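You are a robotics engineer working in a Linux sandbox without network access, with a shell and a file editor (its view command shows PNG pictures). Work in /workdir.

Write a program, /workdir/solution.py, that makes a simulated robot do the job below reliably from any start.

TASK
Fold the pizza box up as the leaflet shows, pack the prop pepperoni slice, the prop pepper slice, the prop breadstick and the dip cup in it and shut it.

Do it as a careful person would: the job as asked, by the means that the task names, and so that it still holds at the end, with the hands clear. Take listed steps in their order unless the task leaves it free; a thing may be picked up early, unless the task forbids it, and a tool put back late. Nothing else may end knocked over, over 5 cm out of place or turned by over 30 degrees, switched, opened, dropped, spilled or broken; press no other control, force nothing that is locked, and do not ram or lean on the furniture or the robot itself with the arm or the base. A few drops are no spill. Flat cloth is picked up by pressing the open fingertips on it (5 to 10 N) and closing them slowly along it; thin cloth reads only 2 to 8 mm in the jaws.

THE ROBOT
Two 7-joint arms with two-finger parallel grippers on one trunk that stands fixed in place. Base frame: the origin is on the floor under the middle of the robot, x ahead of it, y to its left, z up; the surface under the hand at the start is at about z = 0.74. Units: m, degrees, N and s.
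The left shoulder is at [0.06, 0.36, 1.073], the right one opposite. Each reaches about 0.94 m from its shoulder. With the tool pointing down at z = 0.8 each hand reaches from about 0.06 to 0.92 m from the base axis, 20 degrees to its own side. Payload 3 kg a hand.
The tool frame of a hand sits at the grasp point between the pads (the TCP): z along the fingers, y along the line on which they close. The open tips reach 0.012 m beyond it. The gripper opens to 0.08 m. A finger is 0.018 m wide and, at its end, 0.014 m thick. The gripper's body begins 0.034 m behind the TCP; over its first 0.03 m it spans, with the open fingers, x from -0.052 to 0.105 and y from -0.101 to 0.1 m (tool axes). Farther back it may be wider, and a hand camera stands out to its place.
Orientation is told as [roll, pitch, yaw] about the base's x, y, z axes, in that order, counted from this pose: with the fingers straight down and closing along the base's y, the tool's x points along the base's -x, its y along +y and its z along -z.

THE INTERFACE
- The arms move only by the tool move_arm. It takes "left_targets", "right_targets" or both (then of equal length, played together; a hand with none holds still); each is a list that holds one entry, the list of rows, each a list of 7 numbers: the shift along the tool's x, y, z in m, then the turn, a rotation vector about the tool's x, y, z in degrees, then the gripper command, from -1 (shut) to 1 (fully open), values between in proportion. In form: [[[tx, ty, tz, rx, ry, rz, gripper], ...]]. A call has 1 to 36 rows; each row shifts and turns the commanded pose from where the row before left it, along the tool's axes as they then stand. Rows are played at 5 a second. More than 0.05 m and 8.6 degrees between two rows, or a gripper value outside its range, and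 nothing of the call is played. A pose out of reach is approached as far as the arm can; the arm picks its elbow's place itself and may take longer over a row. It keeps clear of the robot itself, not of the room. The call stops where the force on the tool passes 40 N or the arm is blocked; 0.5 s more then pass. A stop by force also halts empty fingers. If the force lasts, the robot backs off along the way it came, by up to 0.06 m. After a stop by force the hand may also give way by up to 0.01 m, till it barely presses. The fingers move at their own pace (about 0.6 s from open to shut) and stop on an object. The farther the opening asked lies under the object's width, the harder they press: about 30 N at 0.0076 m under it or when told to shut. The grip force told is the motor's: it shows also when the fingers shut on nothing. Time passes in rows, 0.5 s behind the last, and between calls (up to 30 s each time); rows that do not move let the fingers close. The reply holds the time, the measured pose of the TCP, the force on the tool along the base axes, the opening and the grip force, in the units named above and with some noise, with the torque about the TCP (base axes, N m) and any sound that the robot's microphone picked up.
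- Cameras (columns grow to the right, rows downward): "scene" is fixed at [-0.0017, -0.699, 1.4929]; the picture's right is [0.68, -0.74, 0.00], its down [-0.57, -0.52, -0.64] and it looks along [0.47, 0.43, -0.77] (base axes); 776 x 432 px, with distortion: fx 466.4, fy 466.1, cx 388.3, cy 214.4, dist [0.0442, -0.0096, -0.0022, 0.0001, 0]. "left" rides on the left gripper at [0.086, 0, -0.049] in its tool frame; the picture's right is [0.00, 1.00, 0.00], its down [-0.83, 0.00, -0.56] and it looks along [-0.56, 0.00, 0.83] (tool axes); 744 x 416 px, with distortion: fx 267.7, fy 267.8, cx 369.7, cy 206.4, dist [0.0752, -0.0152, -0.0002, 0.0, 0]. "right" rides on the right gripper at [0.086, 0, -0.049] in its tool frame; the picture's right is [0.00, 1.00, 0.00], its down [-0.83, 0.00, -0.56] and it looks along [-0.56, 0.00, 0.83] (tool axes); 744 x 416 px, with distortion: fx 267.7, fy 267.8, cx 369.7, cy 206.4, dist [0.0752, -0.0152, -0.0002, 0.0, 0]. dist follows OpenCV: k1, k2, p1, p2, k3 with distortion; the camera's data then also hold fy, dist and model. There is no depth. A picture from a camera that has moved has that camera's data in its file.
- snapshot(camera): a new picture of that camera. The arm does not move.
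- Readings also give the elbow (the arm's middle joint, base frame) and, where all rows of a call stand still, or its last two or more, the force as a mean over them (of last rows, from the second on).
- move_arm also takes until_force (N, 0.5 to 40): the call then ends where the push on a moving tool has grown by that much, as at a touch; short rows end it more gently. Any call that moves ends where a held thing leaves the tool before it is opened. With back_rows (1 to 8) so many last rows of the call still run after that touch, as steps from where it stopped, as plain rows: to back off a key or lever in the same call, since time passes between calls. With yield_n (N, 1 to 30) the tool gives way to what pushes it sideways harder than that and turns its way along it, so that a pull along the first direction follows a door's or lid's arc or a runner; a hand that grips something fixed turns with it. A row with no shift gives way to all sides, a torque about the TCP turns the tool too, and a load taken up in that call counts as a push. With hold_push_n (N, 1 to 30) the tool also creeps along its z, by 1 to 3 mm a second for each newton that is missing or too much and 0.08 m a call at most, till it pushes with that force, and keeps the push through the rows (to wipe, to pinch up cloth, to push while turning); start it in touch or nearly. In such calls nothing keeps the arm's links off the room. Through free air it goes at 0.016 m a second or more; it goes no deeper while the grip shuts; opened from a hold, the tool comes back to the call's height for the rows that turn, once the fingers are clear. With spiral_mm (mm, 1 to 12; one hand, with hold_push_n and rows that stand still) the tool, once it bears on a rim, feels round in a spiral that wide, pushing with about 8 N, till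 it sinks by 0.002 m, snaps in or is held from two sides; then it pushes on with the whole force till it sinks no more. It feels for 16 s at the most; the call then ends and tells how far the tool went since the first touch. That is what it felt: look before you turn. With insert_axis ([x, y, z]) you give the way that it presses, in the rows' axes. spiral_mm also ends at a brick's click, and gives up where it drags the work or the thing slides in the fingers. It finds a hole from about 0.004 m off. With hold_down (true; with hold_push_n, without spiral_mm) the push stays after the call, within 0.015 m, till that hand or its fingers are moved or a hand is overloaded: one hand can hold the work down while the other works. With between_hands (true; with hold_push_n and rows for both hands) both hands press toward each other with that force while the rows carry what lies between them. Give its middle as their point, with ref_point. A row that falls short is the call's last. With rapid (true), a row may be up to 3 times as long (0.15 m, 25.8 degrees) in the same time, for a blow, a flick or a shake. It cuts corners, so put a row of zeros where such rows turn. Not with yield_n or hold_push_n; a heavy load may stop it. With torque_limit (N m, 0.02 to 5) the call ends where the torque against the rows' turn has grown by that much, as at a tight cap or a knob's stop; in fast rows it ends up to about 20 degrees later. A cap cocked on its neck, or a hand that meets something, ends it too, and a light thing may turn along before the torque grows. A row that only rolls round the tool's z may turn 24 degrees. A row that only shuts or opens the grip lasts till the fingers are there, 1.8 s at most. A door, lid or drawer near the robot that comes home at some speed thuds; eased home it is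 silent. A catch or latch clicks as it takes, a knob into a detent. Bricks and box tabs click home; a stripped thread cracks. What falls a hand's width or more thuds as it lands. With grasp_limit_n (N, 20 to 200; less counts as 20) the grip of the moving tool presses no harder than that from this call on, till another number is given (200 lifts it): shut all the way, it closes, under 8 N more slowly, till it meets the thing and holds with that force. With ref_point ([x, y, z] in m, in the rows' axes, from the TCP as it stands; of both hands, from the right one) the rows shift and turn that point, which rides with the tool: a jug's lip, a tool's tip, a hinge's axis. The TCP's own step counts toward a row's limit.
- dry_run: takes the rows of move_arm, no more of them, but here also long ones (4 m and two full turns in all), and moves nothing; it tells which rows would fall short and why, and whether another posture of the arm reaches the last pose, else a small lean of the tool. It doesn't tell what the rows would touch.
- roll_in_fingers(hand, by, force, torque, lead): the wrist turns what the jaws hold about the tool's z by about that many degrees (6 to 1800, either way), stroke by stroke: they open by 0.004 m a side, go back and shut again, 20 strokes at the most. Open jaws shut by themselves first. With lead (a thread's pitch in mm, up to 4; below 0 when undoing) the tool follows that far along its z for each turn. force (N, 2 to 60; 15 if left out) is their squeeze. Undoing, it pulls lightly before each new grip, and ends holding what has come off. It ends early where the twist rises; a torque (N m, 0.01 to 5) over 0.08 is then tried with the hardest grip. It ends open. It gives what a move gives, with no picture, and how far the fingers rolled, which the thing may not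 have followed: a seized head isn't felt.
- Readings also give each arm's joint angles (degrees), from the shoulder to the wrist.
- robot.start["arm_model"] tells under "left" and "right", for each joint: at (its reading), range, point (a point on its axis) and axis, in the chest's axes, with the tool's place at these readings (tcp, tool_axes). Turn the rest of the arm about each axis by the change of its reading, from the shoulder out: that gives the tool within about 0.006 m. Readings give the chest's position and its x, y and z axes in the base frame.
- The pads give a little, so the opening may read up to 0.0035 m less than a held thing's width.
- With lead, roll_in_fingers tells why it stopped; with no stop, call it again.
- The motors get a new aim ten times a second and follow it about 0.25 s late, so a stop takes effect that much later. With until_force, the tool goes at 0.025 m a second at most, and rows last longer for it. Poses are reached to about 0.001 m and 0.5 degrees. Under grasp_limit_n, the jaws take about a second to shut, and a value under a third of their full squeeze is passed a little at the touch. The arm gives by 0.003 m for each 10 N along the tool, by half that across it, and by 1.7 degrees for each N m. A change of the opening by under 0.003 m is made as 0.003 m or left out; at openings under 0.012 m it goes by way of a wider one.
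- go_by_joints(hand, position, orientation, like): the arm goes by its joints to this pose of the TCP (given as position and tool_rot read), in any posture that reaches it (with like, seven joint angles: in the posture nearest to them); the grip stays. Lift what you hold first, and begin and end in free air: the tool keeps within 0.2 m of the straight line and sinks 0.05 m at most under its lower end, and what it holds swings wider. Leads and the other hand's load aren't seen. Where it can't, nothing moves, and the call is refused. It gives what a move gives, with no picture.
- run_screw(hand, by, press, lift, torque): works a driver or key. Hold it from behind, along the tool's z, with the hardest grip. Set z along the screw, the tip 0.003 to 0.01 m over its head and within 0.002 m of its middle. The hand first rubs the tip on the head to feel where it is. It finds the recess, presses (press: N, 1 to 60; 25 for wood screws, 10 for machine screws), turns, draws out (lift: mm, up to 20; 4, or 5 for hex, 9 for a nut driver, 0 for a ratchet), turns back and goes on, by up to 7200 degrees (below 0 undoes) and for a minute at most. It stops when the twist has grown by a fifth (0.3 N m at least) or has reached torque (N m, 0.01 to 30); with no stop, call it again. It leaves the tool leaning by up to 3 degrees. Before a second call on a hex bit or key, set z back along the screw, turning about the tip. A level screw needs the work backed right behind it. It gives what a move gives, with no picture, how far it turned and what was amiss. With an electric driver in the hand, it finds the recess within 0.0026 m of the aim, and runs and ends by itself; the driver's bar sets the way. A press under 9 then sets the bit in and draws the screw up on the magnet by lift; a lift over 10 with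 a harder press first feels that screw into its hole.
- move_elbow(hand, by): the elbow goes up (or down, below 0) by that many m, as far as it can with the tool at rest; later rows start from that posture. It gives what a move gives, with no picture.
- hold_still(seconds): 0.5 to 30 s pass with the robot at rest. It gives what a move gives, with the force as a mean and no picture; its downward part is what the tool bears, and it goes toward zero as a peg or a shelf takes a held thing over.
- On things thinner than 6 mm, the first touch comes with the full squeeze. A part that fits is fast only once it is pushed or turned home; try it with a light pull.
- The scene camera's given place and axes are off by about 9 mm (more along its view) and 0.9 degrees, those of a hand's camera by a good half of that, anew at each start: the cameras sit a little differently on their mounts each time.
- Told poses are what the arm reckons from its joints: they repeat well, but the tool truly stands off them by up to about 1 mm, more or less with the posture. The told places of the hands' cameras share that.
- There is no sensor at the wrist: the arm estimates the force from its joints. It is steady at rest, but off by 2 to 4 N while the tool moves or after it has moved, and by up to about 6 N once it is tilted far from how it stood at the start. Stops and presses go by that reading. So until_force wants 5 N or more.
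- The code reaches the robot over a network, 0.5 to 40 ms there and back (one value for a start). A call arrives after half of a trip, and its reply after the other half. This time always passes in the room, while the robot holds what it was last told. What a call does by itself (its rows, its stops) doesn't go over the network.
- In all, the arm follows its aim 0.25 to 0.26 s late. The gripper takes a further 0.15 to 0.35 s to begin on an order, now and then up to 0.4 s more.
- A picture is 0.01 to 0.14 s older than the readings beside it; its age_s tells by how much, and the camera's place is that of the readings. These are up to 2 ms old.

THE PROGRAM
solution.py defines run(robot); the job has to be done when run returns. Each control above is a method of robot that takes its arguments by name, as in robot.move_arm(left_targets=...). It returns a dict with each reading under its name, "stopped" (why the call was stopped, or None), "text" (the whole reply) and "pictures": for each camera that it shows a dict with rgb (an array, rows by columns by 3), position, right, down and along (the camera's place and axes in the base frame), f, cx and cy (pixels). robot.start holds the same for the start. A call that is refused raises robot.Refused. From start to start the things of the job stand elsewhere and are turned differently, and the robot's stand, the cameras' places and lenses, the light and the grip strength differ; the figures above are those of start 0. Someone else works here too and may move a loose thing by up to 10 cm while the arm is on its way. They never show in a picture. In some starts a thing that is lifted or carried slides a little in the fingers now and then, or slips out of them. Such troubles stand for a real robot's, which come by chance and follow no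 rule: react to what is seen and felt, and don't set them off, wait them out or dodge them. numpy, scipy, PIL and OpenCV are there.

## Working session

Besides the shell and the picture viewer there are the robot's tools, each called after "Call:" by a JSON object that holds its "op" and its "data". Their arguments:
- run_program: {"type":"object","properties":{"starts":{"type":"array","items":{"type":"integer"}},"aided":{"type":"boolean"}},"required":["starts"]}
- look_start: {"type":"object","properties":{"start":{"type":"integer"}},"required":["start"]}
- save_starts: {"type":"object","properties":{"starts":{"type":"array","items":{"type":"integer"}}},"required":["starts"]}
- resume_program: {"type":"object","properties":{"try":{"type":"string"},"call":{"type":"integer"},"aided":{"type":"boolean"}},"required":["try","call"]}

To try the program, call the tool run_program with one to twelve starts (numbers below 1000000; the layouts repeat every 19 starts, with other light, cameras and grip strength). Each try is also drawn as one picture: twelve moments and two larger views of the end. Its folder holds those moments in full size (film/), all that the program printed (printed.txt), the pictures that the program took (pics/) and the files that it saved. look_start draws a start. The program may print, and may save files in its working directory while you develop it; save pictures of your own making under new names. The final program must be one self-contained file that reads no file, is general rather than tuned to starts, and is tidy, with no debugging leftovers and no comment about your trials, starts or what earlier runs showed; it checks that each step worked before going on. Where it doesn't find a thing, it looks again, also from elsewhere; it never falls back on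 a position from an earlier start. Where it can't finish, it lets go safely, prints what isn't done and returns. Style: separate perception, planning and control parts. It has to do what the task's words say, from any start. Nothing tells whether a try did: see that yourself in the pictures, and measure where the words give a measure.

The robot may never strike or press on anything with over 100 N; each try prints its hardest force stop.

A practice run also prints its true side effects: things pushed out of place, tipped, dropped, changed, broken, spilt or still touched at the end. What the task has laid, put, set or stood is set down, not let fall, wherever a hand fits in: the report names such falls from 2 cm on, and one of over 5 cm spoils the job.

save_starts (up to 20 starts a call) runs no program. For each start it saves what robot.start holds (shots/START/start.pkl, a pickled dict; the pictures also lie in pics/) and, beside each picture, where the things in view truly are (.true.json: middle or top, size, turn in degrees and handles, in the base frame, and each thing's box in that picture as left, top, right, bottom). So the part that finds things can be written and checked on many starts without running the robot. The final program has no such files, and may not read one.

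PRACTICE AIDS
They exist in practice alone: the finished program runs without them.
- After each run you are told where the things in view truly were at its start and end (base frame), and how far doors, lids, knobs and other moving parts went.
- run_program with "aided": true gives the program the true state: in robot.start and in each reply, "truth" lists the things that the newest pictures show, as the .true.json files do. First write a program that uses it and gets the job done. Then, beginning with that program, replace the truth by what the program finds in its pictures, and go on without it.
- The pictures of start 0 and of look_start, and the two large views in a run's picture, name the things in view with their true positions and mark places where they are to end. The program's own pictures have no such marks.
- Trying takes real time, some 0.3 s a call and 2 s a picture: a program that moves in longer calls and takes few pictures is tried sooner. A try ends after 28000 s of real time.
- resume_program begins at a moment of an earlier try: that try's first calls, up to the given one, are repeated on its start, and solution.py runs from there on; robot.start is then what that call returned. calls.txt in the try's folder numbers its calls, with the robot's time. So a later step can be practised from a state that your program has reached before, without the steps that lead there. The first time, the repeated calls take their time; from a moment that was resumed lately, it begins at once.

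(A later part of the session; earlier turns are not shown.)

```bash
cd /workdir && cat src/e_job.py dev/hook.py dev/build.py
```

```text
# ======================================================================================
# The job
# ======================================================================================

FRONT = ('front wall', 'wall top', 'inner wall')
FRONT_SHAPES = ((0, 0), (8, 8), (25, 25), (45, 45), (80, 10), (70, 70), (70, 108), (87, 93))
LEAST_ANGLE = {'wall': 74, 'ear': 72, 'flap': 70, 'wing': 88}


def guesses(crease):
    """The states of the panels beyond a crease among which a look chooses."""
    if crease == 'front wall':
        return [dict(zip(FRONT, (a, *shape))) for a in range(0, 100, 4) for shape in FRONT_SHAPES]
    if crease == 'back wall':
        return [{'back wall': min(90, 0.78 * total) + d, 'lid': total - min(90, 0.78 * total) - d}
                for total in range(0, 188, 2) for d in (-20, -10, 0) if min(90, 0.78 * total) + d >= 0]
    return [{crease: a} for a in range(0, 130, 3)]


class Job:
    """Looks, decides what is to be done next, has it done and looks again."""

    def __init__(self, robot):
        self.arms = Arms(robot)
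        self.hands = Hands(self.arms)
        self.box = self.table = self.places = None
        self.props, self.packed = {}, {}

    def steps(self):
        return [('find the blank and the props', self.survey),
                ('lay the blank out', self.lay_out),
                ('fold the side walls', self.fold_sides),
                ('fold the ears', self.fold_ears),
                ('fold the front wall', self.fold_front),
                ('fold the flap and the wings', self.fold_lid_rim),
                ('stand the lid up', self.raise_lid),
                ('pack the props', self.pack),
                ('shut the box', self.shut)]

    # --- Looking

    def views_from(self, poses):
        self.hands.go(poses, self.box or Box(0, 0, 0))
        return [self.arms.view(hand) for hand in poses]

    def props_in(self, views):
        grid = Grid((550, 50), 560, 1.5)
        return best_sightings(views, grid, self.box, self.table.edge_room(grid.points) > 4)

    def survey(self):
        views = []
        for wide in (0, 1, -0.6):
            for poses in survey_poses(wide):
                views += self.views_from(poses)
            box = search_box(views[-6:], Box(550, -150, 0), 400, range(-180, 180, 6))
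            self.arms.mounts[:] = 0
            box, share = fit_box(views, box, reaches=(16, 10, 6, 4, 3, 2), mounts=self.arms.mounts)
            if share > 0.55:
                self.box, self.table = box, Table(views, box)
                self.places, self.props = working_places(self.table), self.props_in(views)
                if len(self.props) == len(KINDS):
                    return
            views = views if share > 0.55 else []
        raise Unfinished('the blank or a prop is nowhere to be seen')

    def calibrate(self):
        views = [view for poses in calibration_poses(self.box) + [viewing_poses(self.box)]
                 for view in self.views_from(poses)]
        mounts = self.arms.mounts.copy()
        box, share = fit_box(views, self.box, reaches=(8, 5, 3, 2, 2), mounts=self.arms.mounts)
        if share < 0.65:
            self.arms.mounts[:] = mounts
            raise Setback('the close views of the blank do not agree')
        self.box = box

    def look(self, *creases):
        """See where the box is now, and how these creases stand."""
        for higher in (0, 0, 60, 110):
            poses = {hand: shifted(pose, higher * Z) for hand, pose in viewing_poses(self.box).items()}
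            views = self.views_from(poses)
            box, share = self.estimate(views, self.box, creases)
            if share < 0.6:
                found = search_box(views, box, 150 + higher, range(-48, 49, 4))
                found = fit_box(views, found, reaches=(16, 10, 6, 4))[0]
                box, share = max((box, share), self.estimate(views, found, creases), key=lambda e: e[1])
            if share > 0.45:
                moved = np.linalg.norm((box.pose - self.box.pose) * [1, 1, 3])
                self.box = box
                if moved < 50:
                    self.props.update({kind: prop for kind, prop in self.props_in(views[:1]).items()
                                       if kind not in self.packed})
                    return
        raise Unfinished('the box is not to be seen')

    @staticmethod
    def estimate(views, box, creases):
        box = fit_box(views, box, reaches=(10, 5, 3))[0]
        for crease in creases:
            box = search_creases(views, box, crease, guesses(crease))
        return fit_box(views, box, [name for name in CREASES if abs(box.angles[name]) > 4], (4, 3, 2, 2))

    def find_prop(self, kind):
        """Look for a prop all over the table."""
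        for wide in (0, 1, -0.6):
            found = self.props_in([view for poses in survey_poses(wide) for view in self.views_from(poses)])
            self.props.update({name: prop for name, prop in found.items() if name not in self.packed})
            if kind in found:
                return
        raise Unfinished(f'the {kind} is nowhere to be seen')

    # --- Trying

    def achieve(self, what, is_done, action, creases=(), tries=4):
        """Repeat an action, which is told the number of its try, until a look shows that it is done."""
        for attempt in range(tries):
            if is_done():
                return
            try:
                action(attempt)
            except Setback as setback:
                print(f'{what}: {setback}')
                self.hands.back_off()
            self.look(*creases)
        if not is_done():
            raise Unfinished(f'could not {what}')

    def stands(self, name):
        return self.box.angles[name] > LEAST_ANGLE[name.split()[-1]]

    def front_is_rolled(self):
        return self.box.angles['wall top'] + self.box.angles['inner wall'] > 150

    # --- Keeping the box and the props where the hands can work

    def places_ahead(self):
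        return self.places[2 if self.stands('near wing') else 1 if self.front_is_rolled() else 0:]

    def others(self, kind):
        return [prop for name, prop in {**self.props, **self.packed}.items() if name != kind]

    def approach(self, kind):
        """Go above a prop, look at it from there and plan its grasp."""
        for _ in range(4):
            prop = self.props[kind]
            grasp = plan_grasp(prop, self.box, self.others(kind), self.table)
            if grasp is None:
                raise Unfinished(f'no hand can get at the {kind}')
            above = hovering(grasp.pose)
            self.hands.make_way(grasp.hand, [above])
            self.arms.move(grasp.hand, [standoff(above, self.table), above, above])
            grid = Grid(prop.pose, 260, 1.2)
            seen = best_sightings([self.arms.view(grasp.hand)], grid, self.box, self.table.edge_room(grid.points) > 4)
            self.props.update({name: p for name, p in seen.items() if name not in self.packed})
            if kind not in seen:
                self.find_prop(kind)
            elif np.linalg.norm(seen[kind].pose[:2] - prop.pose[:2]) < 12:
                again = plan_grasp(seen[kind], self.box, self.others(kind), self.table)
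                if again and again.hand == grasp.hand:
                    return seen[kind], again
        raise Setback(f'the {kind} does not stay where it is seen')

    def park(self, kind, prop, grasp):
        room = working_room(self.box, self.places_ahead(), self.table.grid)
        pose = plan_parking(grasp, prop, self.others(kind), room, self.table)
        if pose is None:
            raise Unfinished(f'there is no room for the {kind}')
        goal = carried_to(grasp, prop, pose)
        height = 34 if max(self.box.angles.values()) < 10 else 64
        self.hands.pick_up(grasp, height)
        self.hands.carry(grasp, [standoff(self.arms.command[grasp.hand], self.table), shifted(goal, height * Z)])
        self.hands.set_down(grasp.hand, goal, min(OPEN, grasp.width + 14))
        self.props[kind] = prop._replace(pose=pose)

    def in_the_way(self):
        """The props that lie in the working room."""
        grid = self.table.grid
        room = grid.distance(working_room(self.box, self.places_ahead(), grid))
        return [kind for kind, prop in self.props.items() if grid.look_up(room, prop_hull(prop)).min() < 4]

    def clear_room(self):
        def park_all(_):
            for kind in sorted(self.in_the_way(), key=lambda name: -self.props[name].pose[1]):
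                self.park(kind, *self.approach(kind))

        self.achieve('clear the props away', lambda: not self.in_the_way(), park_all, tries=5)

    def keep_place(self):
        """Clear the working room, and bring the box to its place if it is not there."""
        def is_there():
            return np.all(np.abs(self.box.pose - goal) < [14, 18, 4])

        def bring(_):
            self.clear_room()
            if self.front_is_rolled() or self.stands('near wall'):
                self.hands.drag(self.box, 'front wall' if self.front_is_rolled() else 'near wall', goal)
                self.box = self.box.moved_to(goal)
                return
            push = plan_push(self.box, goal, self.table, self.props.values())
            if push is None:
                raise Unfinished('the blank cannot be pushed to where both hands reach it')
            hand, path, expected = push
            self.hands.push(hand, path, self.table, self.box)
            self.box = expected

        goal = self.places_ahead()[0]
        self.clear_room()
        self.achieve('bring the box to its place', is_there, bring, tries=12)

    # --- The steps

    def lay_out(self):
        self.look()
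        self.keep_place()
        calibrated = []
        self.achieve('measure the blank', lambda: calibrated, lambda _: calibrated.append(self.calibrate()))

    def fold(self, name):
        def action(attempt):
            self.keep_place()
            self.hands.fold(self.box, name, min(attempt, 2), 4 * attempt if self.box.angles[name] > 60 else 0)

        self.achieve(f'fold the {name}', lambda: self.stands(name), action, [name], tries=5)

    def fold_sides(self):
        self.fold('near wall')
        self.fold('far wall')

    def fold_ears(self):
        for end in ('front', 'back'):
            ears = [f'{side} {end} ear' for side in ('far', 'near')]

            def action(attempt):
                self.keep_place()
                self.hands.fold_ears(self.box, end, [ear for ear in ears if not self.stands(ear)], 5 * attempt)

            self.achieve(f'fold the {end} ears', lambda: all(map(self.stands, ears)), action, ears)

    def fold_front(self):
        def action(_):
            if self.front_is_rolled():
                self.hands.line_up(self.box, {'left': wall_grip(self.box, 'front wall')})
                self.hands.hover('left', wall_grip(self.box, 'front wall'), self.box)
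                self.hands.click_front(self.box)
            else:
                self.keep_place()
                self.hands.roll_front(self.box)

        self.arms.clicks = 0
        self.achieve('lock the front wall', lambda: self.front_is_rolled() and self.arms.clicks, action, ['front wall'])

    def fold_lid_rim(self):
        for name in ('flap', 'near wing', 'far wing'):
            self.fold(name)

    def lid_angle(self):
        return self.box.angles['back wall'] + self.box.angles['lid']

    def raise_lid(self):
        def action(_):
            self.keep_place()
            self.hands.raise_lid(self.box)
            self.box = self.box.folded({'back wall': 40, 'lid': 11})

        self.achieve('stand the lid up', lambda: self.lid_angle() > 40, action, ['back wall'])

    def pack(self):
        for kind in KINDS:
            def action(_):
                prop, grasp = self.approach(kind)
                if not grasp.upright:
                    self.park(kind, prop, grasp)
                    return
                pose = slot_pose(grasp, prop, self.box)
                goal = carried_to(grasp, prop, pose, CARD)
                self.hands.pick_up(grasp, 64)
                self.hands.carry(grasp, [standoff(self.arms.command['left'], self.table), shifted(goal, 61 * Z)])
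                self.hands.set_down('left', goal, grasp.width + 7)
                self.packed[kind] = self.props.pop(kind)._replace(pose=pose)

            self.achieve(f'pack the {kind}', lambda: kind in self.packed, action, tries=6)

    def shut(self):
        def action(_):
            self.hands.shut_lid(self.box)

        self.achieve('shut the lid', lambda: self.lid_angle() > 175, action, ['back wall'])


def run(robot):
    job = Job(robot)
    steps = job.steps()
    for done, (_, step) in enumerate(steps):
        try:
            step()
        except (Setback, Unfinished) as reason:
            job.hands.back_off()
            print(f'Stopped: {reason}. Not done: {", ".join(name for name, _ in steps[done:])}.')
            return
    print('The box is folded, packed and shut.')


# ---- development hook ----
import pickle, time, traceback, os
np.set_printoptions(precision=1, suppress=True, linewidth=200)
TN={'left side':'far wall','right side':'near wall','left front ear':'far front ear','right front ear':'near front ear','left back ear':'far back ear','right back ear':'near back ear','front wall':'front wall','wall top':'wall top','inner wall':'inner wall','back wall':'back wall','lid':'lid','left lid wing':'far wing','right lid wing':'near wing','lid flap':'flap'}
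AB=dict(zip(TN.values(),'FS NS FFE NFE FBE NBE Fr Top In Bk Lid FW NW Fl'.split()))
TP={'far wall':(91.5,0),'near wall':(-91.5,0),'front wall':(0,96.5),'back wall':(0,-96.5),'lid':(0,-147.5),'wall top':(0,147.7),'inner wall':(0,154.4),'flap':(0,-330),'far wing':(86.9,-239.5),'near wing':(-86.9,-239.5),
 'far back ear':(117.7,-93.2),'near back ear':(-117.7,-93.2),'far front ear':(117.7,93.2),'near front ear':(-117.7,93.2)}
class Spy:
    def __init__(s,r,n0=0):
        s.r=r; s.start=r.start; s.Refused=r.Refused; s.n=n0; s.th={}; s.ang=dict.fromkeys(CREASES,0.); s.log=[]; s.w={}; s.trace=[]; s.clock=0; s.told={}; s.aided='truth' in r.start
    def __getattr__(s,name):
        f=getattr(s.r,name)
        def g(**kw):
            o=f(**kw); s.n+=1
            if name=='snapshot':
                for t in o.get('truth',[]):
                    s.th[t['name']]=t
                    if t['name'][10:] in TN and 'now' in t: s.ang[TN[t['name'][10:]]]=t['now']
                s.log.append((s.n,kw['camera'],o.get('truth'),dict(s.w)))
            else:
                s.clock=o.get('clock',s.clock); s.w={k:v for k,v in o.items() if k.startswith(('left_','right_'))}
                fr=[x for x in traceback.extract_stack()[:-1] if x.name not in ('touch','move','move_both','grip','wait','<module>')][-1]
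                n=s.n; ch=''
                if s.aided and FULL:
                    for t in s.r.dry_run(left_targets=[[[0.]*7]]).get('truth',[]):
                        k=TN.get(t['name'][10:])
                        if k and 'now' in t:
                            s.ang[k]=t['now']
                            if abs(t['now']-s.told.get(k,0))>1.5: s.told[k]=t['now']; ch+=f" {AB[k]}={t['now']:.0f}"
                        elif 'centre' in t and (t['name']=='pizza box' or not t['name'].startswith(('pizza','leaf'))):
                            c=np.array([*(np.array(t['centre'])*1000-TABLE_ORIGIN),t.get('yaw',0)]); k=t['name'].replace('prop ','')[:9]
                            if np.abs(wrap(c-s.told.get(k,0*c))).max()>1.5: s.told[k]=c; ch+=f" {k}{np.int32(np.round(c))}"
                    s.n+=1
                s.trace.append(f"{n} {fr.name}:{fr.lineno} t={s.clock:.0f} "+' '.join(f"{h[0]} {np.array(o[h+'_position'])*1000-TABLE_ORIGIN} F{np.array(o[h+'_force'])} w{o[h+'_gripper_width']*1000:.1f}" for h in HANDS)+' J'+' '.join(str(np.int32(np.round(o[h+'_joint angles']))).replace('  ',' ').replace('  ',' ') for h in HANDS)+ch+' '+' | '.join(l for l in o['text'].split('\n') if l.strip() and not l.startswith(('left_','right_','clock','chest','right joints','left joints','stops so far')))[:200])
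            return o
        return g
    def true_box(s):
        b0=Box(0,0,0,s.ang); fr=b0.frames(); a=[];b=[]
        for n,t in s.th.items():
            k=TN.get(n[10:])
            if n=='pizza box': a.append((0,0)); b.append(t['centre'][:2])
            elif k and 'pivot' in t: R,o=fr[PANELS[k].parent]; a.append((R@[*TP[k],1.4]+o)[:2]); b.append(t['pivot'][:2])
        if len(a)<3: return None
        a=np.array(a,float); b=np.array(b)*1000; a0=a-a.mean(0); b0=b-b.mean(0)
        y=np.degrees(np.arctan2((a0[:,0]*b0[:,1]-a0[:,1]*b0[:,0]).sum(),(a0*b0).sum()))
        return Box(*(b.mean(0)-turn(Z,y)[:2,:2]@a.mean(0)),y,s.ang)
def run(robot):
    st=pickle.load(open(RESUME,'rb')) if RESUME else None
    spy=Spy(robot,st['n'] if st else 0); t0=time.time()
    if st: spy.start=spy.hold_still(seconds=0.5); spy.ang=st['ang']
    job=Job(spy); cur=[0]; shown={}; shares=[]
    if st:
        job.arms.mounts[:]=st['mounts']; job.box=Box(*st['pose'],st['angles']); job.table=Table.__new__(Table); job.table.__dict__.update(st['table']); job.table.grid=Grid((550,-100),800,4.0)
        job.places=working_places(job.table); job.props={k:Prop(*p) for k,p in st['props'].items()}; job.packed={k:Prop(*p) for k,p in st['packed'].items()}; job.arms.clicks=st['clicks']
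        shown.update(job.box.angles)
    def save():
        tb={k:(np.float16(v) if k.startswith('from') else v) for k,v in job.table.__dict__.items() if k!='grid'}
        if not os.path.exists('table.pkl'): pickle.dump(tb,open('table.pkl','wb'))
        pickle.dump(dict(n=spy.n,ang=spy.ang,mounts=job.arms.mounts,pose=job.box.pose,angles=job.box.angles,props={k:tuple(p) for k,p in job.props.items()},packed={k:tuple(p) for k,p in job.packed.items()},clicks=job.arms.clicks,step=cur[0]),open(f'state_{spy.n}.pkl','wb'))
    def report(tag):
        tb=spy.true_box(); b=job.box
        ch=[c for c in CREASES if abs(b.angles[c]-shown.get(c,0))>3 or (tb and abs(b.angles[c]-tb.angles[c])>6)]; shown.update({c:b.angles[c] for c in ch})
        print(f"#{spy.n} t{spy.clock:.0f} {tag} q{shares[-1] if shares else 0:.2f} {b.pose}"+(f" err{b.pose-tb.pose} " if tb else ' ')+' '.join(f"{AB[c]}={b.angles[c]:.0f}"+(f"/{tb.angles[c]:.0f}" if tb else '') for c in ch))
        save()
    look,est=job.look,job.estimate
    def estimate(*a):
        r=est(*a); shares.append(r[1]); return r
    def look2(*c,**k):
        spy.th={}; look(*c,**k); report('')
    job.look,job.estimate=look2,estimate
    park=job.park
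    def park2(kind,prop,grasp):
        park(kind,prop,grasp); print(f'  park {kind[:9]} {prop.pose}->{job.props[kind].pose[:2]}'+('' if grasp.upright else f' {grasp.hand} lean w{grasp.width}'))
    job.park=park2
    bo=job.hands.back_off
    def bo2():
        print('   ',spy.trace[-1][:330]); bo()
    job.hands.back_off=bo2
    ach=job.achieve
    job.achieve=lambda what,is_done,action,creases=(),tries=4: ach(what,is_done,action,creases,min(tries,TRIES) if creases else tries)
    PATCH(job,spy)
    steps=job.steps()
    try:
        for i,(name,step) in enumerate(steps):
            if st and i<st['step']: continue
            cur[0]=i; step(); cur[0]=i+1
            if i<2: report(name[:4]+f' mounts {job.arms.mounts.ravel()}'*(i==1)+f' places {job.places[0][0]}'*(i==0))
            else: save()
            if i==STOP: break
        else: print('ALL DONE')
    except (Setback,Unfinished) as e:
        print('STOPPED',name,':',e); job.hands.back_off()
    except SystemExit: pass
    except Exception: print(traceback.format_exc()[-1200:])
    print(f'clicks {job.arms.clicks} real {time.time()-t0:.0f}s')
    open('trace.txt','w').write('\n'.join(spy.trace)); pickle.dump(spy.log,open('truth.pkl','wb'))
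def PATCH(job,spy): pass
#!/usr/bin/env python
"""build.py final | build.py dev [stop=N] [resume=RUN:N] [patch=file]"""
import sys,glob,pickle,zlib,base64,os
src=''.join(open(f).read() for f in sorted(glob.glob('/workdir/src/*.py')))
if sys.argv[1]=='dev':
    o=dict(a.split('=') for a in sys.argv[2:])
    hook=open('/workdir/dev/hook.py').read(); res='None'
    if 'resume' in o:
        r,n=o['resume'].split(':'); d=glob.glob(f'/workdir/runs/{r}_*')[0]
        st=pickle.load(open(f'{d}/state_{n}.pkl','rb')); st['table']=pickle.load(open(f'{d}/table.pkl','rb'))
        res=repr(base64.b64encode(zlib.compress(pickle.dumps(st))).decode()); print(os.path.basename(d),n,'step',st['step'])
    hook=hook.replace("pickle.load(open(RESUME,'rb'))","pickle.loads(__import__('zlib').decompress(__import__('base64').b64decode(RESUME)))")
    src+=hook+f"STOP={o.get('stop',99)}\nTRIES={o.get('tries',99)}\nFULL={o.get('full',1)}\n"+(open('/workdir/dev/'+o['patch']).read() if 'patch' in o else '')+f"\nRESUME={res}\n"
compile(src,'solution.py','exec'); open('/workdir/solution.py','w').write(src); print(src.count('\n'),'lines')
```

```bash
cd /workdir && cat src/b_perception.py; ls runs | tail -8
```

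```text
# ======================================================================================
# Perception
# ======================================================================================

TABLE_TINT = -0.15      # log(blue / red), counted from the table's, above which a pixel is table
FOOD_TINT = -0.62       # ... below which it is one of the coloured props
PEPPER_GREEN = -0.52    # log(green / red), counted likewise, that most of the pepper topping exceeds
MOUNT_SPREAD = np.array([3.5, 3.5, 3.5, 0.4, 0.4, 0.4])


class View:
    """A picture of a hand camera. mount is that camera's error of place and axes, shared by its views."""

    def __init__(self, hand, picture, mount, fingers):
        self.hand, self.mount = hand, mount
        self.told_position = np.asarray(picture['position']) * 1000 - TABLE_ORIGIN
        told = np.column_stack([picture['right'], picture['down'], picture['along']])
        self.told_axes = Rotation.from_matrix(told).as_matrix()
        self.focal = np.array([picture['f'], picture.get('fy', picture['f'])])
        self.centre = np.array([picture['cx'], picture['cy']])
        self.distortion = picture.get('dist', np.zeros(5))
        rgb = np.float32(picture['rgb'])
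        self.red = rgb[..., 0].copy()
        self.usable = np.ones(self.red.shape, np.float32)
        for finger in fingers:
            outline = cv2.convexHull(np.int32(self.project(finger)))
            cv2.fillConvexPoly(self.usable, outline, 0)
        soft = cv2.blur(rgb, (3, 3)) + 4
        tint, greenness = np.log(soft[..., 2] / soft[..., 0]), np.log(soft[..., 1] / soft[..., 0])
        table = (self.usable > 0) & (tint > np.percentile(tint[self.usable > 0], 98) - 0.12)
        self.tint, self.greenness = tint - np.median(tint[table]), greenness - np.median(greenness[table])

    @property
    def position(self):
        return self.told_position + self.told_axes @ self.mount[:3]

    @property
    def axes(self):
        return self.told_axes @ cv2.Rodrigues(np.radians(self.mount[3:]))[0]

    def project(self, points):
        """Pixels of points of the table frame; far outside the picture for points behind the lens."""
        local = (points - self.position) @ self.axes
        depth = np.maximum(local[..., 2], 1e-3)
        x, y = local[..., 0] / depth, local[..., 1] / depth
        r = np.minimum(x * x + y * y, 3.5)
        k1, k2, p1, p2, k3 = self.distortion
        scale = 1 + r * (k1 + r * (k2 + r * k3))
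        x, y = np.clip(x, -9, 9), np.clip(y, -9, 9)
        bent = np.stack([x * scale + 2 * p1 * x * y + p2 * (r + 2 * x * x),
                         y * scale + p1 * (r + 2 * y * y) + 2 * p2 * x * y], -1)
        return bent * self.focal + self.centre

    def sample(self, image, pixels):
        pixels = np.float32(pixels)
        flat = pixels.reshape(-1, pixels.shape[-2], 2)
        return cv2.remap(image, flat, None, cv2.INTER_LINEAR).reshape(pixels.shape[:-1])

    def from_above(self, grid):
        """The tint, and where it is seen, over a grid on the table."""
        pixels = self.project(raised(grid.points, 0))
        return self.sample(self.tint, pixels), self.sample(self.usable, pixels) > 0.99

    def on_table(self, points):
        """Where points seem to lie on the table, seen from this camera."""
        eye = self.position
        return eye[:2] + (points[:, :2] - eye[:2]) * (eye[2] / np.maximum(eye[2] - points[:, 2:], 30))


class Grid:
    """A square raster on the table: columns along x, rows along y."""

    def __init__(self, middle, reach, step):
        self.step = step
        ticks = step * np.arange(-int(reach / step), int(reach / step) + 1)
        self.points = np.stack(np.meshgrid(ticks + middle[0], ticks + middle[1]), -1)
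        self.shape = self.points.shape[:2]

    def cells(self, points):
        return (np.asarray(points)[..., :2] - self.points[0, 0]) / self.step

    def places(self, cells):
        return cells * self.step + self.points[0, 0]

    def paint(self, shapes):
        """Mask of the convex hulls of these sets of points."""
        mask = np.zeros(self.shape, np.uint8)
        for shape in shapes:
            cv2.fillConvexPoly(mask, cv2.convexHull(np.int32(self.cells(shape) * 16)), 1, shift=4)
        return mask

    def grown(self, mask, by):
        size = 2 * int(round(by / self.step)) + 1
        return cv2.dilate(np.uint8(mask), cv2.getStructuringElement(cv2.MORPH_ELLIPSE, (size, size)))

    def distance(self, mask):
        """Distance of each cell from the mask."""
        return cv2.distanceTransform(np.uint8(mask == 0), cv2.DIST_L2, 5) * self.step

    def look_up(self, image, points):
        column, row = np.moveaxis(np.int32(np.round(self.cells(points))), -1, 0)
        return image[np.clip(row, 0, self.shape[0] - 1), np.clip(column, 0, self.shape[1] - 1)]


# --- The box: its outline is searched from above, then its edges are fitted ---------------

class EdgeModel:
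    """Points along the edges of the panels, and the planes that bound each panel."""

    def __init__(self, spacing=9.0):
        points, tangents, owners = [], [], []
        self.planes = np.zeros((len(PANELS), 9, 4))
        self.planes[..., 3] = 1
        self.white = np.ones((len(PANELS), 9), bool)
        for i, (name, panel) in enumerate(PANELS.items()):
            self.planes[i, :2] = [(0, 0, 1, CARD), (0, 0, -1, 0)]
            joined = [panel] * bool(panel.parent) + [p for p in PANELS.values() if p.parent == name]
            for k, (a, b) in enumerate(zip(panel.outline, np.roll(panel.outline, -1, 0))):
                tangent = raised(unit(b - a), 0)
                normal = np.cross(tangent, Z)
                self.planes[i, 2 + k] = (*normal, normal[:2] @ a)
                self.white[i, 2 + k] = any(np.abs((np.array([a, b]) - p.crease[:2]) @ p.outward[:2]).max() < 0.1
                                           for p in joined)
                count = int(np.linalg.norm(b - a) / spacing)
                for share in (np.arange(count) + 0.5) / max(count, 1):
                    for z in (0, CARD):
                        points.append(raised(a + share * (b - a), z))
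                        tangents.append(tangent)
                        owners.append(i)
        self.points, self.tangents, self.owners = np.array(points), np.array(tangents), np.array(owners)
        self.carried = {crease: np.array([hangs_on(name, crease) for name in PANELS]) for crease in CREASES}

    def cast(self, axes, origins, eye, targets):
        """What the rays from the eye to the targets meet first: is it the box, is it white, how far."""
        normals = np.einsum('pij,pkj->pki', axes, self.planes[..., :3])
        room = self.planes[..., 3] - np.einsum('pki,pi->pk', normals, eye - origins)
        closing = (np.float32(targets - eye) @ np.float32(normals.reshape(-1, 3).T)).reshape(-1, *room.shape)
        reach = np.float32(room) / np.where(closing == 0, np.float32(1e-9), closing)
        entries = np.where(closing < 0, reach, np.float32(0))
        entry, leaving = entries.max(2), np.where(closing >= 0, reach, np.float32(9)).min(2)
        entry = np.where((entry < leaving) & (entry > 0), entry, np.inf)
        rays, first = np.arange(len(targets)), entry.argmin(1)
        hit = np.isfinite(entry[rays, first])
        return hit, hit & self.white[first, entries[rays, first].argmax(1)], entry[rays, first]

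    def visible(self, view, box, only=None):
        """The edge points that a view should show as white card next to a cut edge or the table."""
        axes, origins = map(np.array, zip(*box.frames().values()))
        chosen = np.ones(len(self.owners), bool) if only is None else self.carried[only][self.owners]
        owners = self.owners[chosen]
        points = np.einsum('nij,nj->ni', axes[owners], self.points[chosen]) + origins[owners]
        tangents = np.einsum('nij,nj->ni', axes[owners], self.tangents[chosen])
        keep = view.sample(view.usable, view.project(points)[:, None] + SURROUND).min(1) > 0.99
        owners, points, tangents = owners[keep], points[keep], tangents[keep]
        if not len(points):
            return None
        eye = view.position
        across = unit(np.cross(points - eye, tangents))
        pixel = ((points - eye) @ view.axes[:, 2] / view.focal[0])[:, None] * across
        offsets = np.array([-2.0, -0.1, 0.1, 0.8, -0.8, 2.0])[:, None, None]
        hit, white, depth = (a.reshape(len(offsets), -1) for a in
                             self.cast(axes, origins, eye, (points + offsets * pixel).reshape(-1, 3)))
        forward = white[0] & white[1] & ~white[2] & ~white[3]
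        backward = white[5] & white[2] & ~white[1] & ~white[4]
        keep = (forward | backward) & (np.minimum(depth[1], depth[2]) > 0.985)
        if not keep.any():
            return None
        outward = np.where(forward[:, None], across, -across)[keep]
        points, pixels = points[keep], view.project(points[keep])
        along = unit(view.project(points + tangents[keep]) - pixels)
        normals = along[:, ::-1] * [1, -1]
        normals *= np.sign(np.sum(normals * (view.project(points + outward) - pixels), 1))[:, None]
        return Edges(owners[keep], points, pixels, normals, ~np.where(forward, hit[5], hit[0])[keep])


Edges = namedtuple('Edges', 'owners points pixels normals on_table')
SURROUND = np.array([(-4, -4), (-4, 4), (4, -4), (4, 4)])
EDGES = EdgeModel()


def measure_edges(view, edges, reach):
    """For each edge point: how many pixels out a step from bright to dark lies, and whether there is one."""
    steps = np.arange(-reach - 3, reach + 3.1, 0.5)
    lines = edges.pixels[:, None] + steps[:, None] * edges.normals[:, None]
    aside = edges.normals[:, None, ::-1] * [1, -1]
    red = np.mean([view.sample(view.red, lines + k * aside) for k in (-2, -1, 0, 1, 2)], 0)
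    table = view.sample(view.tint, lines) > TABLE_TINT
    drop = red[:, 4:-8] - red[:, 8:-4]
    contrast = drop / (red[:, 4:-8] + 10)
    good = (contrast > 0.1) & ~table[:, :-12]
    good[:, 1:-1] &= (drop[:, 1:-1] >= drop[:, :-2]) & (drop[:, 1:-1] >= drop[:, 2:])
    good[:, [0, -1]] = False
    if reach > 4:
        good &= table[:, 12:] | ~edges.on_table[:, None]
    offsets = steps[6:-6]
    merit = good * np.minimum(contrast, 0.3) * np.exp(-0.5 * (offsets / reach) ** 2)
    rows, best = np.arange(len(merit)), np.clip(merit.argmax(1), 1, len(offsets) - 2)
    before, peak, after = (drop[rows, best + k] for k in (-1, 0, 1))
    fine = 0.25 * (after - before) / np.maximum(2 * peak - before - after, 1e-3)
    return offsets[best] + np.clip(fine, -0.5, 0.5), merit.max(1) > 0


def edge_slopes(view, box, edges, creases):
    """How the edge points move across the picture with the box's pose, its creases and the camera's mount."""
    pull = np.stack([np.sum((view.project(edges.points + 0.1 * axis) - edges.pixels) * edges.normals, 1) / 0.1
                     for axis in (X, Y, Z)], 1)
    frames = box.frames()
    columns = [pull[:, 0], pull[:, 1], np.radians(np.cross(edges.points - box.origin, pull)[:, 2])]
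    for name in creases:
        axes, origin = frames[name]
        lever = edges.points - (axes @ PANELS[name].crease + origin)
        torque = np.cross(lever, pull) @ (axes @ np.cross(PANELS[name].outward, Z))
        columns.append(np.radians(torque) * EDGES.carried[name][edges.owners])
    mount = np.zeros((len(pull), len(HANDS), 6))
    mount[:, HANDS.index(view.hand)] = -np.hstack([
        pull @ view.axes, np.radians(np.cross(edges.points - view.position, pull)) @ view.axes])
    return np.hstack([np.stack(columns, 1), mount.reshape(len(pull), -1)])


def fit_box(views, box, creases=(), reaches=(8, 5, 3, 2, 2), mounts=None):
    """Fit the box's pose and these creases to the pictures; given the mounts, correct those as well.

    Returns the box and the share of its expected edge points that were found.
    """
    first, share = box, 0.0
    for reach in reaches:
        slopes, offsets, expected = [], [], 0
        for view in views:
            edges = EDGES.visible(view, box)
            if edges:
                offset, found = measure_edges(view, edges, reach)
                slopes.append(edge_slopes(view, box, edges, creases)[found])
                offsets.append(offset[found])
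                expected += len(found)
        if sum(map(len, offsets)) < 20:
            return first, 0.0
        slopes, offsets = np.vstack(slopes), np.concatenate(offsets)
        drift = [*(box.pose - first.pose), *(box.angles[c] - first.angles[c] for c in creases)]
        spread = [30, 30, 10] + [4] * len(creases)
        if mounts is None:
            slopes = slopes[:, :len(drift)]
        else:
            drift, spread = drift + [*mounts.ravel()], spread + [*MOUNT_SPREAD] * len(HANDS)
        stiffness = 1 / np.square(spread)
        step = np.zeros(len(drift))
        for scale in (reach, reach / 2, reach / 4, reach / 4):
            weights = 1 / (1 + ((offsets - slopes @ step) / scale) ** 2)
            step = np.linalg.solve(slopes.T * weights @ slopes + np.diag(stiffness),
                                   slopes.T @ (weights * offsets) - stiffness * drift)
        share = np.sum(np.abs(offsets - slopes @ step) < 1.3) / expected
        box = box.moved_to(box.pose + step[:3]).folded(
            {c: box.angles[c] + d for c, d in zip(creases, step[3:])})
        if mounts is not None:
            mounts += step[-mounts.size:].reshape(mounts.shape)
    return box, share


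def agreement(views, box, only=None):
    """How well the pictures bear out the edges of the box, or of the panels beyond one crease."""
    total = 0.0
    for view in views:
        edges = EDGES.visible(view, box, only)
        if edges:
            offset, found = measure_edges(view, edges, 2.5)
            total += np.sum(found * np.exp(-0.5 * (offset / 1.5) ** 2) - 0.3)
    return total


def covers_table(views, box, only):
    """How much of the panels beyond a crease would stand where the pictures show bare table."""
    points = np.vstack([0.75 * corners + 0.25 * corners.mean(0)
                        for name, corners in zip(PANELS, box.corners()) if hangs_on(name, only)])
    return sum(np.sum((view.sample(view.tint, pixels) > TABLE_TINT) & (view.sample(view.usable, pixels) > 0.99))
               for view in views for pixels in [view.project(points)])


def search_creases(views, box, crease, guesses):
    """The box with the guess (angles by crease, all beyond this one) that suits the pictures best."""
    boxes = [box.folded(guess) for guess in guesses]
    return max(boxes, key=lambda b: agreement(views, b, crease) - 2 * covers_table(views, b, crease))


def search_box(views, box, reach, turns, step=6.0):
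    """The place near the box's where its outline best matches what is not table."""
    size = step * int(470 / step)
    area, patch = Grid(box.origin, reach + size, step), Grid(box.origin, size, step)
    seen = [np.float32(np.where(tint > TABLE_TINT, -1, 1) * usable)
            for tint, usable in (view.from_above(area) for view in views)]
    best = (-np.inf, box.pose)
    for angle in turns:
        corners = box.moved_to(box.pose + [0, 0, angle]).corners()
        score = 0
        for view, image in zip(views, seen):
            shape = patch.paint([view.on_table(c) for c in corners])
            core = 1 - patch.grown(1 - shape, 30)
            pattern = np.float32(2.0 * shape - patch.grown(shape, 30) - 0.7 * core)
            score = score + cv2.matchTemplate(image, pattern, cv2.TM_CCORR)
        _, top, _, cell = cv2.minMaxLoc(score)
        shift = (np.array(cell) - (len(score) - 1) / 2) * step
        best = max(best, (top, box.pose + [*shift, angle]), key=lambda b: b[0])
    return box.moved_to(best[1])


# --- The props and the table ------------------------------------------------------------

BEARINGS = np.array([heading(a)[:2] for a in range(0, 360, 3)]).T


def fit_prop(view, outline, kind, z):
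    """Lay the outline of a kind of prop, standing at the height z, over one seen from above."""
    extent = (outline @ BEARINGS).max(0)

    def misfit(guess):
        swell = guess[3]
        gaps = (view.on_table(prop_hull(Prop(kind, guess[:3], 0), z)) @ BEARINGS).max(0) + swell - extent
        return np.append(gaps, 5 * swell)

    middle, _, angle = cv2.minAreaRect(np.float32(outline))
    best = min((least_squares(misfit, [*middle, angle + extra, 0], max_nfev=20) for extra in (0, 90)),
               key=lambda fit: fit.cost)
    return Prop(kind, best.x[:3], np.sqrt(np.mean(best.fun ** 2)))


def name_slice(view, prop, z):
    """Tell the slices apart by their topping: green rings or red discs."""
    topping = np.array([(x, y, z + 16) for x in np.arange(-20, 21, 1.0) for y in np.arange(-29, 30, 1.0)])
    pixels = view.project(topping @ turn(Z, prop.pose[2]).T + raised(prop.pose[:2], 0))
    green = np.percentile(view.sample(view.greenness, pixels), 25) > PEPPER_GREEN
    return prop._replace(kind='pepper slice' if green else 'pepperoni slice')


def find_props(view, grid, box, within=None, z=0.0):
    """The props that a view shows whole on a grid, inside the mask within."""
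    tint, usable = view.from_above(grid)
    if within is not None:
        usable &= within
    food = usable & (tint < FOOD_TINT)
    card = grid.grown(grid.paint([view.on_table(c) for c in box.corners()]), 6) > 0
    pale = usable & (tint < TABLE_TINT) & ~card & (grid.grown(food, 5) == 0)
    props = []
    for kinds, mask in ((('pepper slice', 'breadstick'), food), (('dip cup',), pale)):
        mask = cv2.morphologyEx(np.uint8(mask), cv2.MORPH_OPEN, np.ones((5, 5), np.uint8))
        for contour in cv2.findContours(mask, cv2.RETR_EXTERNAL, cv2.CHAIN_APPROX_NONE)[0]:
            if not 1100 < cv2.contourArea(contour) * grid.step ** 2 < 12000:
                continue
            outline = grid.places(contour[:, 0])
            blob = grid.paint([outline])
            ring = grid.grown(blob, 8) > grid.grown(blob, 4)
            if not usable[ring].all() or np.mean(((tint > TABLE_TINT) | card)[ring]) < 0.6:
                continue
            prop = min((fit_prop(view, outline, kind, z) for kind in kinds), key=lambda p: p.misfit)
            if prop.misfit < 2.5:
                props.append(name_slice(view, prop, z) if 'slice' in prop.kind else prop)
    return props


def best_sightings(views, grid, box, within):
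    """Each kind of prop that the views show, as its steepest and cleanest view has it."""
    sightings = [(np.linalg.norm(view.position[:2] - prop.pose[:2]) + 150 * prop.misfit, prop)
                 for view in views for prop in find_props(view, grid, box, within)]
    props = {}
    for _, prop in sorted(sightings, key=lambda sighting: sighting[0]):
        if all(np.linalg.norm(prop.pose[:2] - other.pose[:2]) > 25 for other in props.values()):
            props.setdefault(prop.kind, prop)
    return props


class Table:
    """The table top as a map: how far each place is from its edge and from things that stay on it."""

    def __init__(self, views, box):
        self.grid = grid = Grid((550, -100), 800, 4.0)
        above = [view.from_above(grid) for view in views]
        bare = np.uint8(np.any([usable & (tint > TABLE_TINT) for tint, usable in above], 0))
        bare = cv2.morphologyEx(bare, cv2.MORPH_OPEN, np.ones((3, 3), np.uint8))
        blank = grid.grown(grid.paint(box.corners()), 12)
        contours = cv2.findContours(bare | blank, cv2.RETR_EXTERNAL, cv2.CHAIN_APPROX_SIMPLE)[0]
        self.outline = grid.places(cv2.convexHull(max(contours, key=cv2.contourArea))[:, 0])
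        top = grid.paint([self.outline])
        self.from_edge = grid.distance(1 - top)
        covered = np.uint8((self.from_edge > 12) & (bare == 0) & (blank == 0))
        covered = cv2.morphologyEx(covered, cv2.MORPH_OPEN, np.ones((23, 23), np.uint8))
        self.fixed = covered & np.any([usable for _, usable in above], 0)
        self.from_fixed = grid.distance(self.fixed)

    def edge_room(self, points):
        return self.grid.look_up(self.from_edge, points)

    def fixed_room(self, points):
        """Distance of points from the leaflet, which stands like a tent and leans away from the robot."""
        return self.grid.look_up(self.from_fixed, points - 0.3 * points[..., 2:] * X)
067_start3
068_start3
069_start3
070_start3
071_start3
072_start3
073_start3
074_start3
```

Call:
{"op": "resume_program", "data": {"try": "071_start3", "call": 133, "aided": true}}

```text
start 3: the program ran to its end; ended at 352 s after 169 calls; force stops 1, the hardest at 40 N; side effects: none; picture: runs/075_start3/film.png
truly, at the start (base frame, m): pizza box middle [0.643, -0.117, 0.741], turned 150.0 degrees; prop pepperoni slice middle [0.478, 0.217, 0.751], turned 111.0 degrees; pizza box inside top [0.643, -0.119, 0.743], turned 150.0 degrees; prop pepper slice middle [0.646, 0.308, 0.751], turned 128.0 degrees; prop breadstick middle [0.779, 0.35, 0.751], turned -109.0 degrees; dip cup middle [0.541, 0.36, 0.753], turned -30.0 degrees; pizza box right back ear middle [0.481, -0.164, 0.741], turned to 0.0 degrees (shut 90.0, open 0.0); pizza box right side middle [0.542, -0.058, 0.741], turned to 0.0 degrees (shut 90.0, open 0.0); pizza box back wall middle [0.582, -0.223, 0.741], turned to -0.0 degrees (shut 90.0, open 0.0); pizza box right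 lid wing middle [0.429, -0.273, 0.741], turned to 0.0 degrees (shut 90.0, open 0.0); pizza box lid middle [0.523, -0.324, 0.741], turned to 0.0 degrees (shut 90.0, open 0.0); pizza box right front ear middle [0.604, 0.048, 0.741], turned to -0.0 degrees (shut 90.0, open 0.0); pizza box left back ear middle [0.683, -0.281, 0.741], turned to 0.0 degrees (shut 90.0, open 0.0); pizza box left side middle [0.745, -0.176, 0.741], turned to 0.0 degrees (shut 90.0, open 0.0); pizza box front wall middle [0.705, -0.011, 0.741], turned to -0.0 degrees (shut 90.0, open 0.0); pizza box left lid wing middle [0.614, -0.381, 0.741], turned to 0.0 degrees (shut 90.0, open 0.0)
truly, at the end (base frame, m): pizza box middle [0.502, -0.111, 0.741], turned 178.0 degrees; prop pepperoni slice middle [0.41, 0.273, 0.751], turned -174.0 degrees; pizza box inside top [0.502, -0.113, 0.743], turned 178.0 degrees; prop pepper slice middle [0.646, 0.308, 0.751], turned 128.0 degrees; prop breadstick middle [0.779, 0.35, 0.751], turned -109.0 degrees; dip cup middle [0.541, 0.36, 0.753], turned -30.0 degrees; pizza box right front ear middle [0.411, 0.014, 0.767], turned to -0.5 degrees (shut 90.0, open 0.0); pizza box right lid wing middle [0.388, -0.351, 0.742], turned to 0.0 degrees (shut 90.0, open 0.0); pizza box right back ear middle [0.404, -0.23, 0.767], turned to -0.5 degrees (shut 90.0, open 0.0); pizza box right side middle [0.408, -0.108, 0.767], turned to 83.8 degrees (shut 90.0, open 0.0); pizza box lid middle [0.495, -0.35, 0.742], turned to -0.1 degrees (shut 90.0, open 0.0); pizza box wall top middle [0.506, 0.04, 0.742], turned to -0.0 degrees (shut 90.0, open 0.0); pizza box front wall middle [0.505, 0.011, 0.742], turned to 0.0 degrees (shut 90.0, open 0.0); pizza box inner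 wall middle [0.507, 0.068, 0.742], turned to -0.0 degrees (shut 90.0, open 0.0); pizza box lid flap middle [0.492, -0.463, 0.742], turned to 0.0 degrees (shut 90.0, open 0.0); pizza box back wall middle [0.498, -0.233, 0.742], turned to 0.1 degrees (shut 90.0, open 0.0)
truly, parts that move: pizza box right back ear turns from 90 (shut) to 0 (open) degrees: 0 at the start, -14.8 to 0 on the way, -0.5 at the end; pizza box right side turns from 90 (shut) to 0 (open) degrees: 0 at the start, 0 to 141.7 on the way, 83.8 at the end; pizza box back wall turns from 90 (shut) to 0 (open) degrees: -0 at the start, -0 to 0.2 on the way, 0.1 at the end; pizza box right lid wing turns from 90 (shut) to 0 (open) degrees: 0 at the start, 0 to 0 on the way, 0 at the end; pizza box lid turns from 90 (shut) to 0 (open) degrees: 0 at the start, -0.1 to 0 on the way, -0.1 at the end; pizza box right front ear turns from 90 (shut) to 0 (open) degrees: -0 at the start, -14.8 to -0 on the way, -0.5 at the end; pizza box left back ear turns from 90 (shut) to 0 (open) degrees: 0 at the start, 0 to 0.4 on the way, 0.4 at the end; pizza box left side turns from 90 (shut) to 0 (open) degrees: 0 at the start, 0 to 35.9 on the way, 7.6 at the end
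#183 t229  q0.96 [ 497.5 -116.7   -2.7] err[ 0.2 -0.3 -0.1] NS=84/84
fold the far wall: stopped in row 16 (right hand): the force on the tool passed its limit at 40 N (the readings are from after the stop); the commanded pose is now the measured one
    209 fold:1307 t=257 l [ 650.4 -105.6   16.1] F[-0.8 -1.   2.7] w0.0 r [ 442.1 -131.5   15. ] F[2.  4.2 3.5] w79.5 J[ 14 66 32 72 -26 46 -46] [ 22 25 6 145 -15 11 44] pizza box[ 501 -115    1  178] FS=0 stopped in row 16 (right hand): the force on the tool passed its limit at 40 N (the readings are from after the stop); the comma
#226 t271  q0.90 [ 513.9 -112.1   -4.4] err[-0.1 -0.  -0. ] NS=71/84 FS=8/7
#253 t294  q0.91 [ 501.7 -111.6   -2. ] err[ 0.2 -0.1 -0. ] NS=73/84
#298 t348  q0.89 [ 501.8 -111.3   -1.7] err[ 0.  0. -0.] NS=73/84
STOPPED fold the side walls : could not fold the far wall
    295 untwist:1113 t=348 l [426.7  30.9 240.2] F[ 0.1 -0.5  0.4] w79.5 r [ 412.6 -369.8  238.5] F[0.  2.1 0.4] w79.5 J[ 26 -2 16 136 1 46 39] [ -9 -27 8 161 5 46 -4] 
clicks 0 real 247s
```

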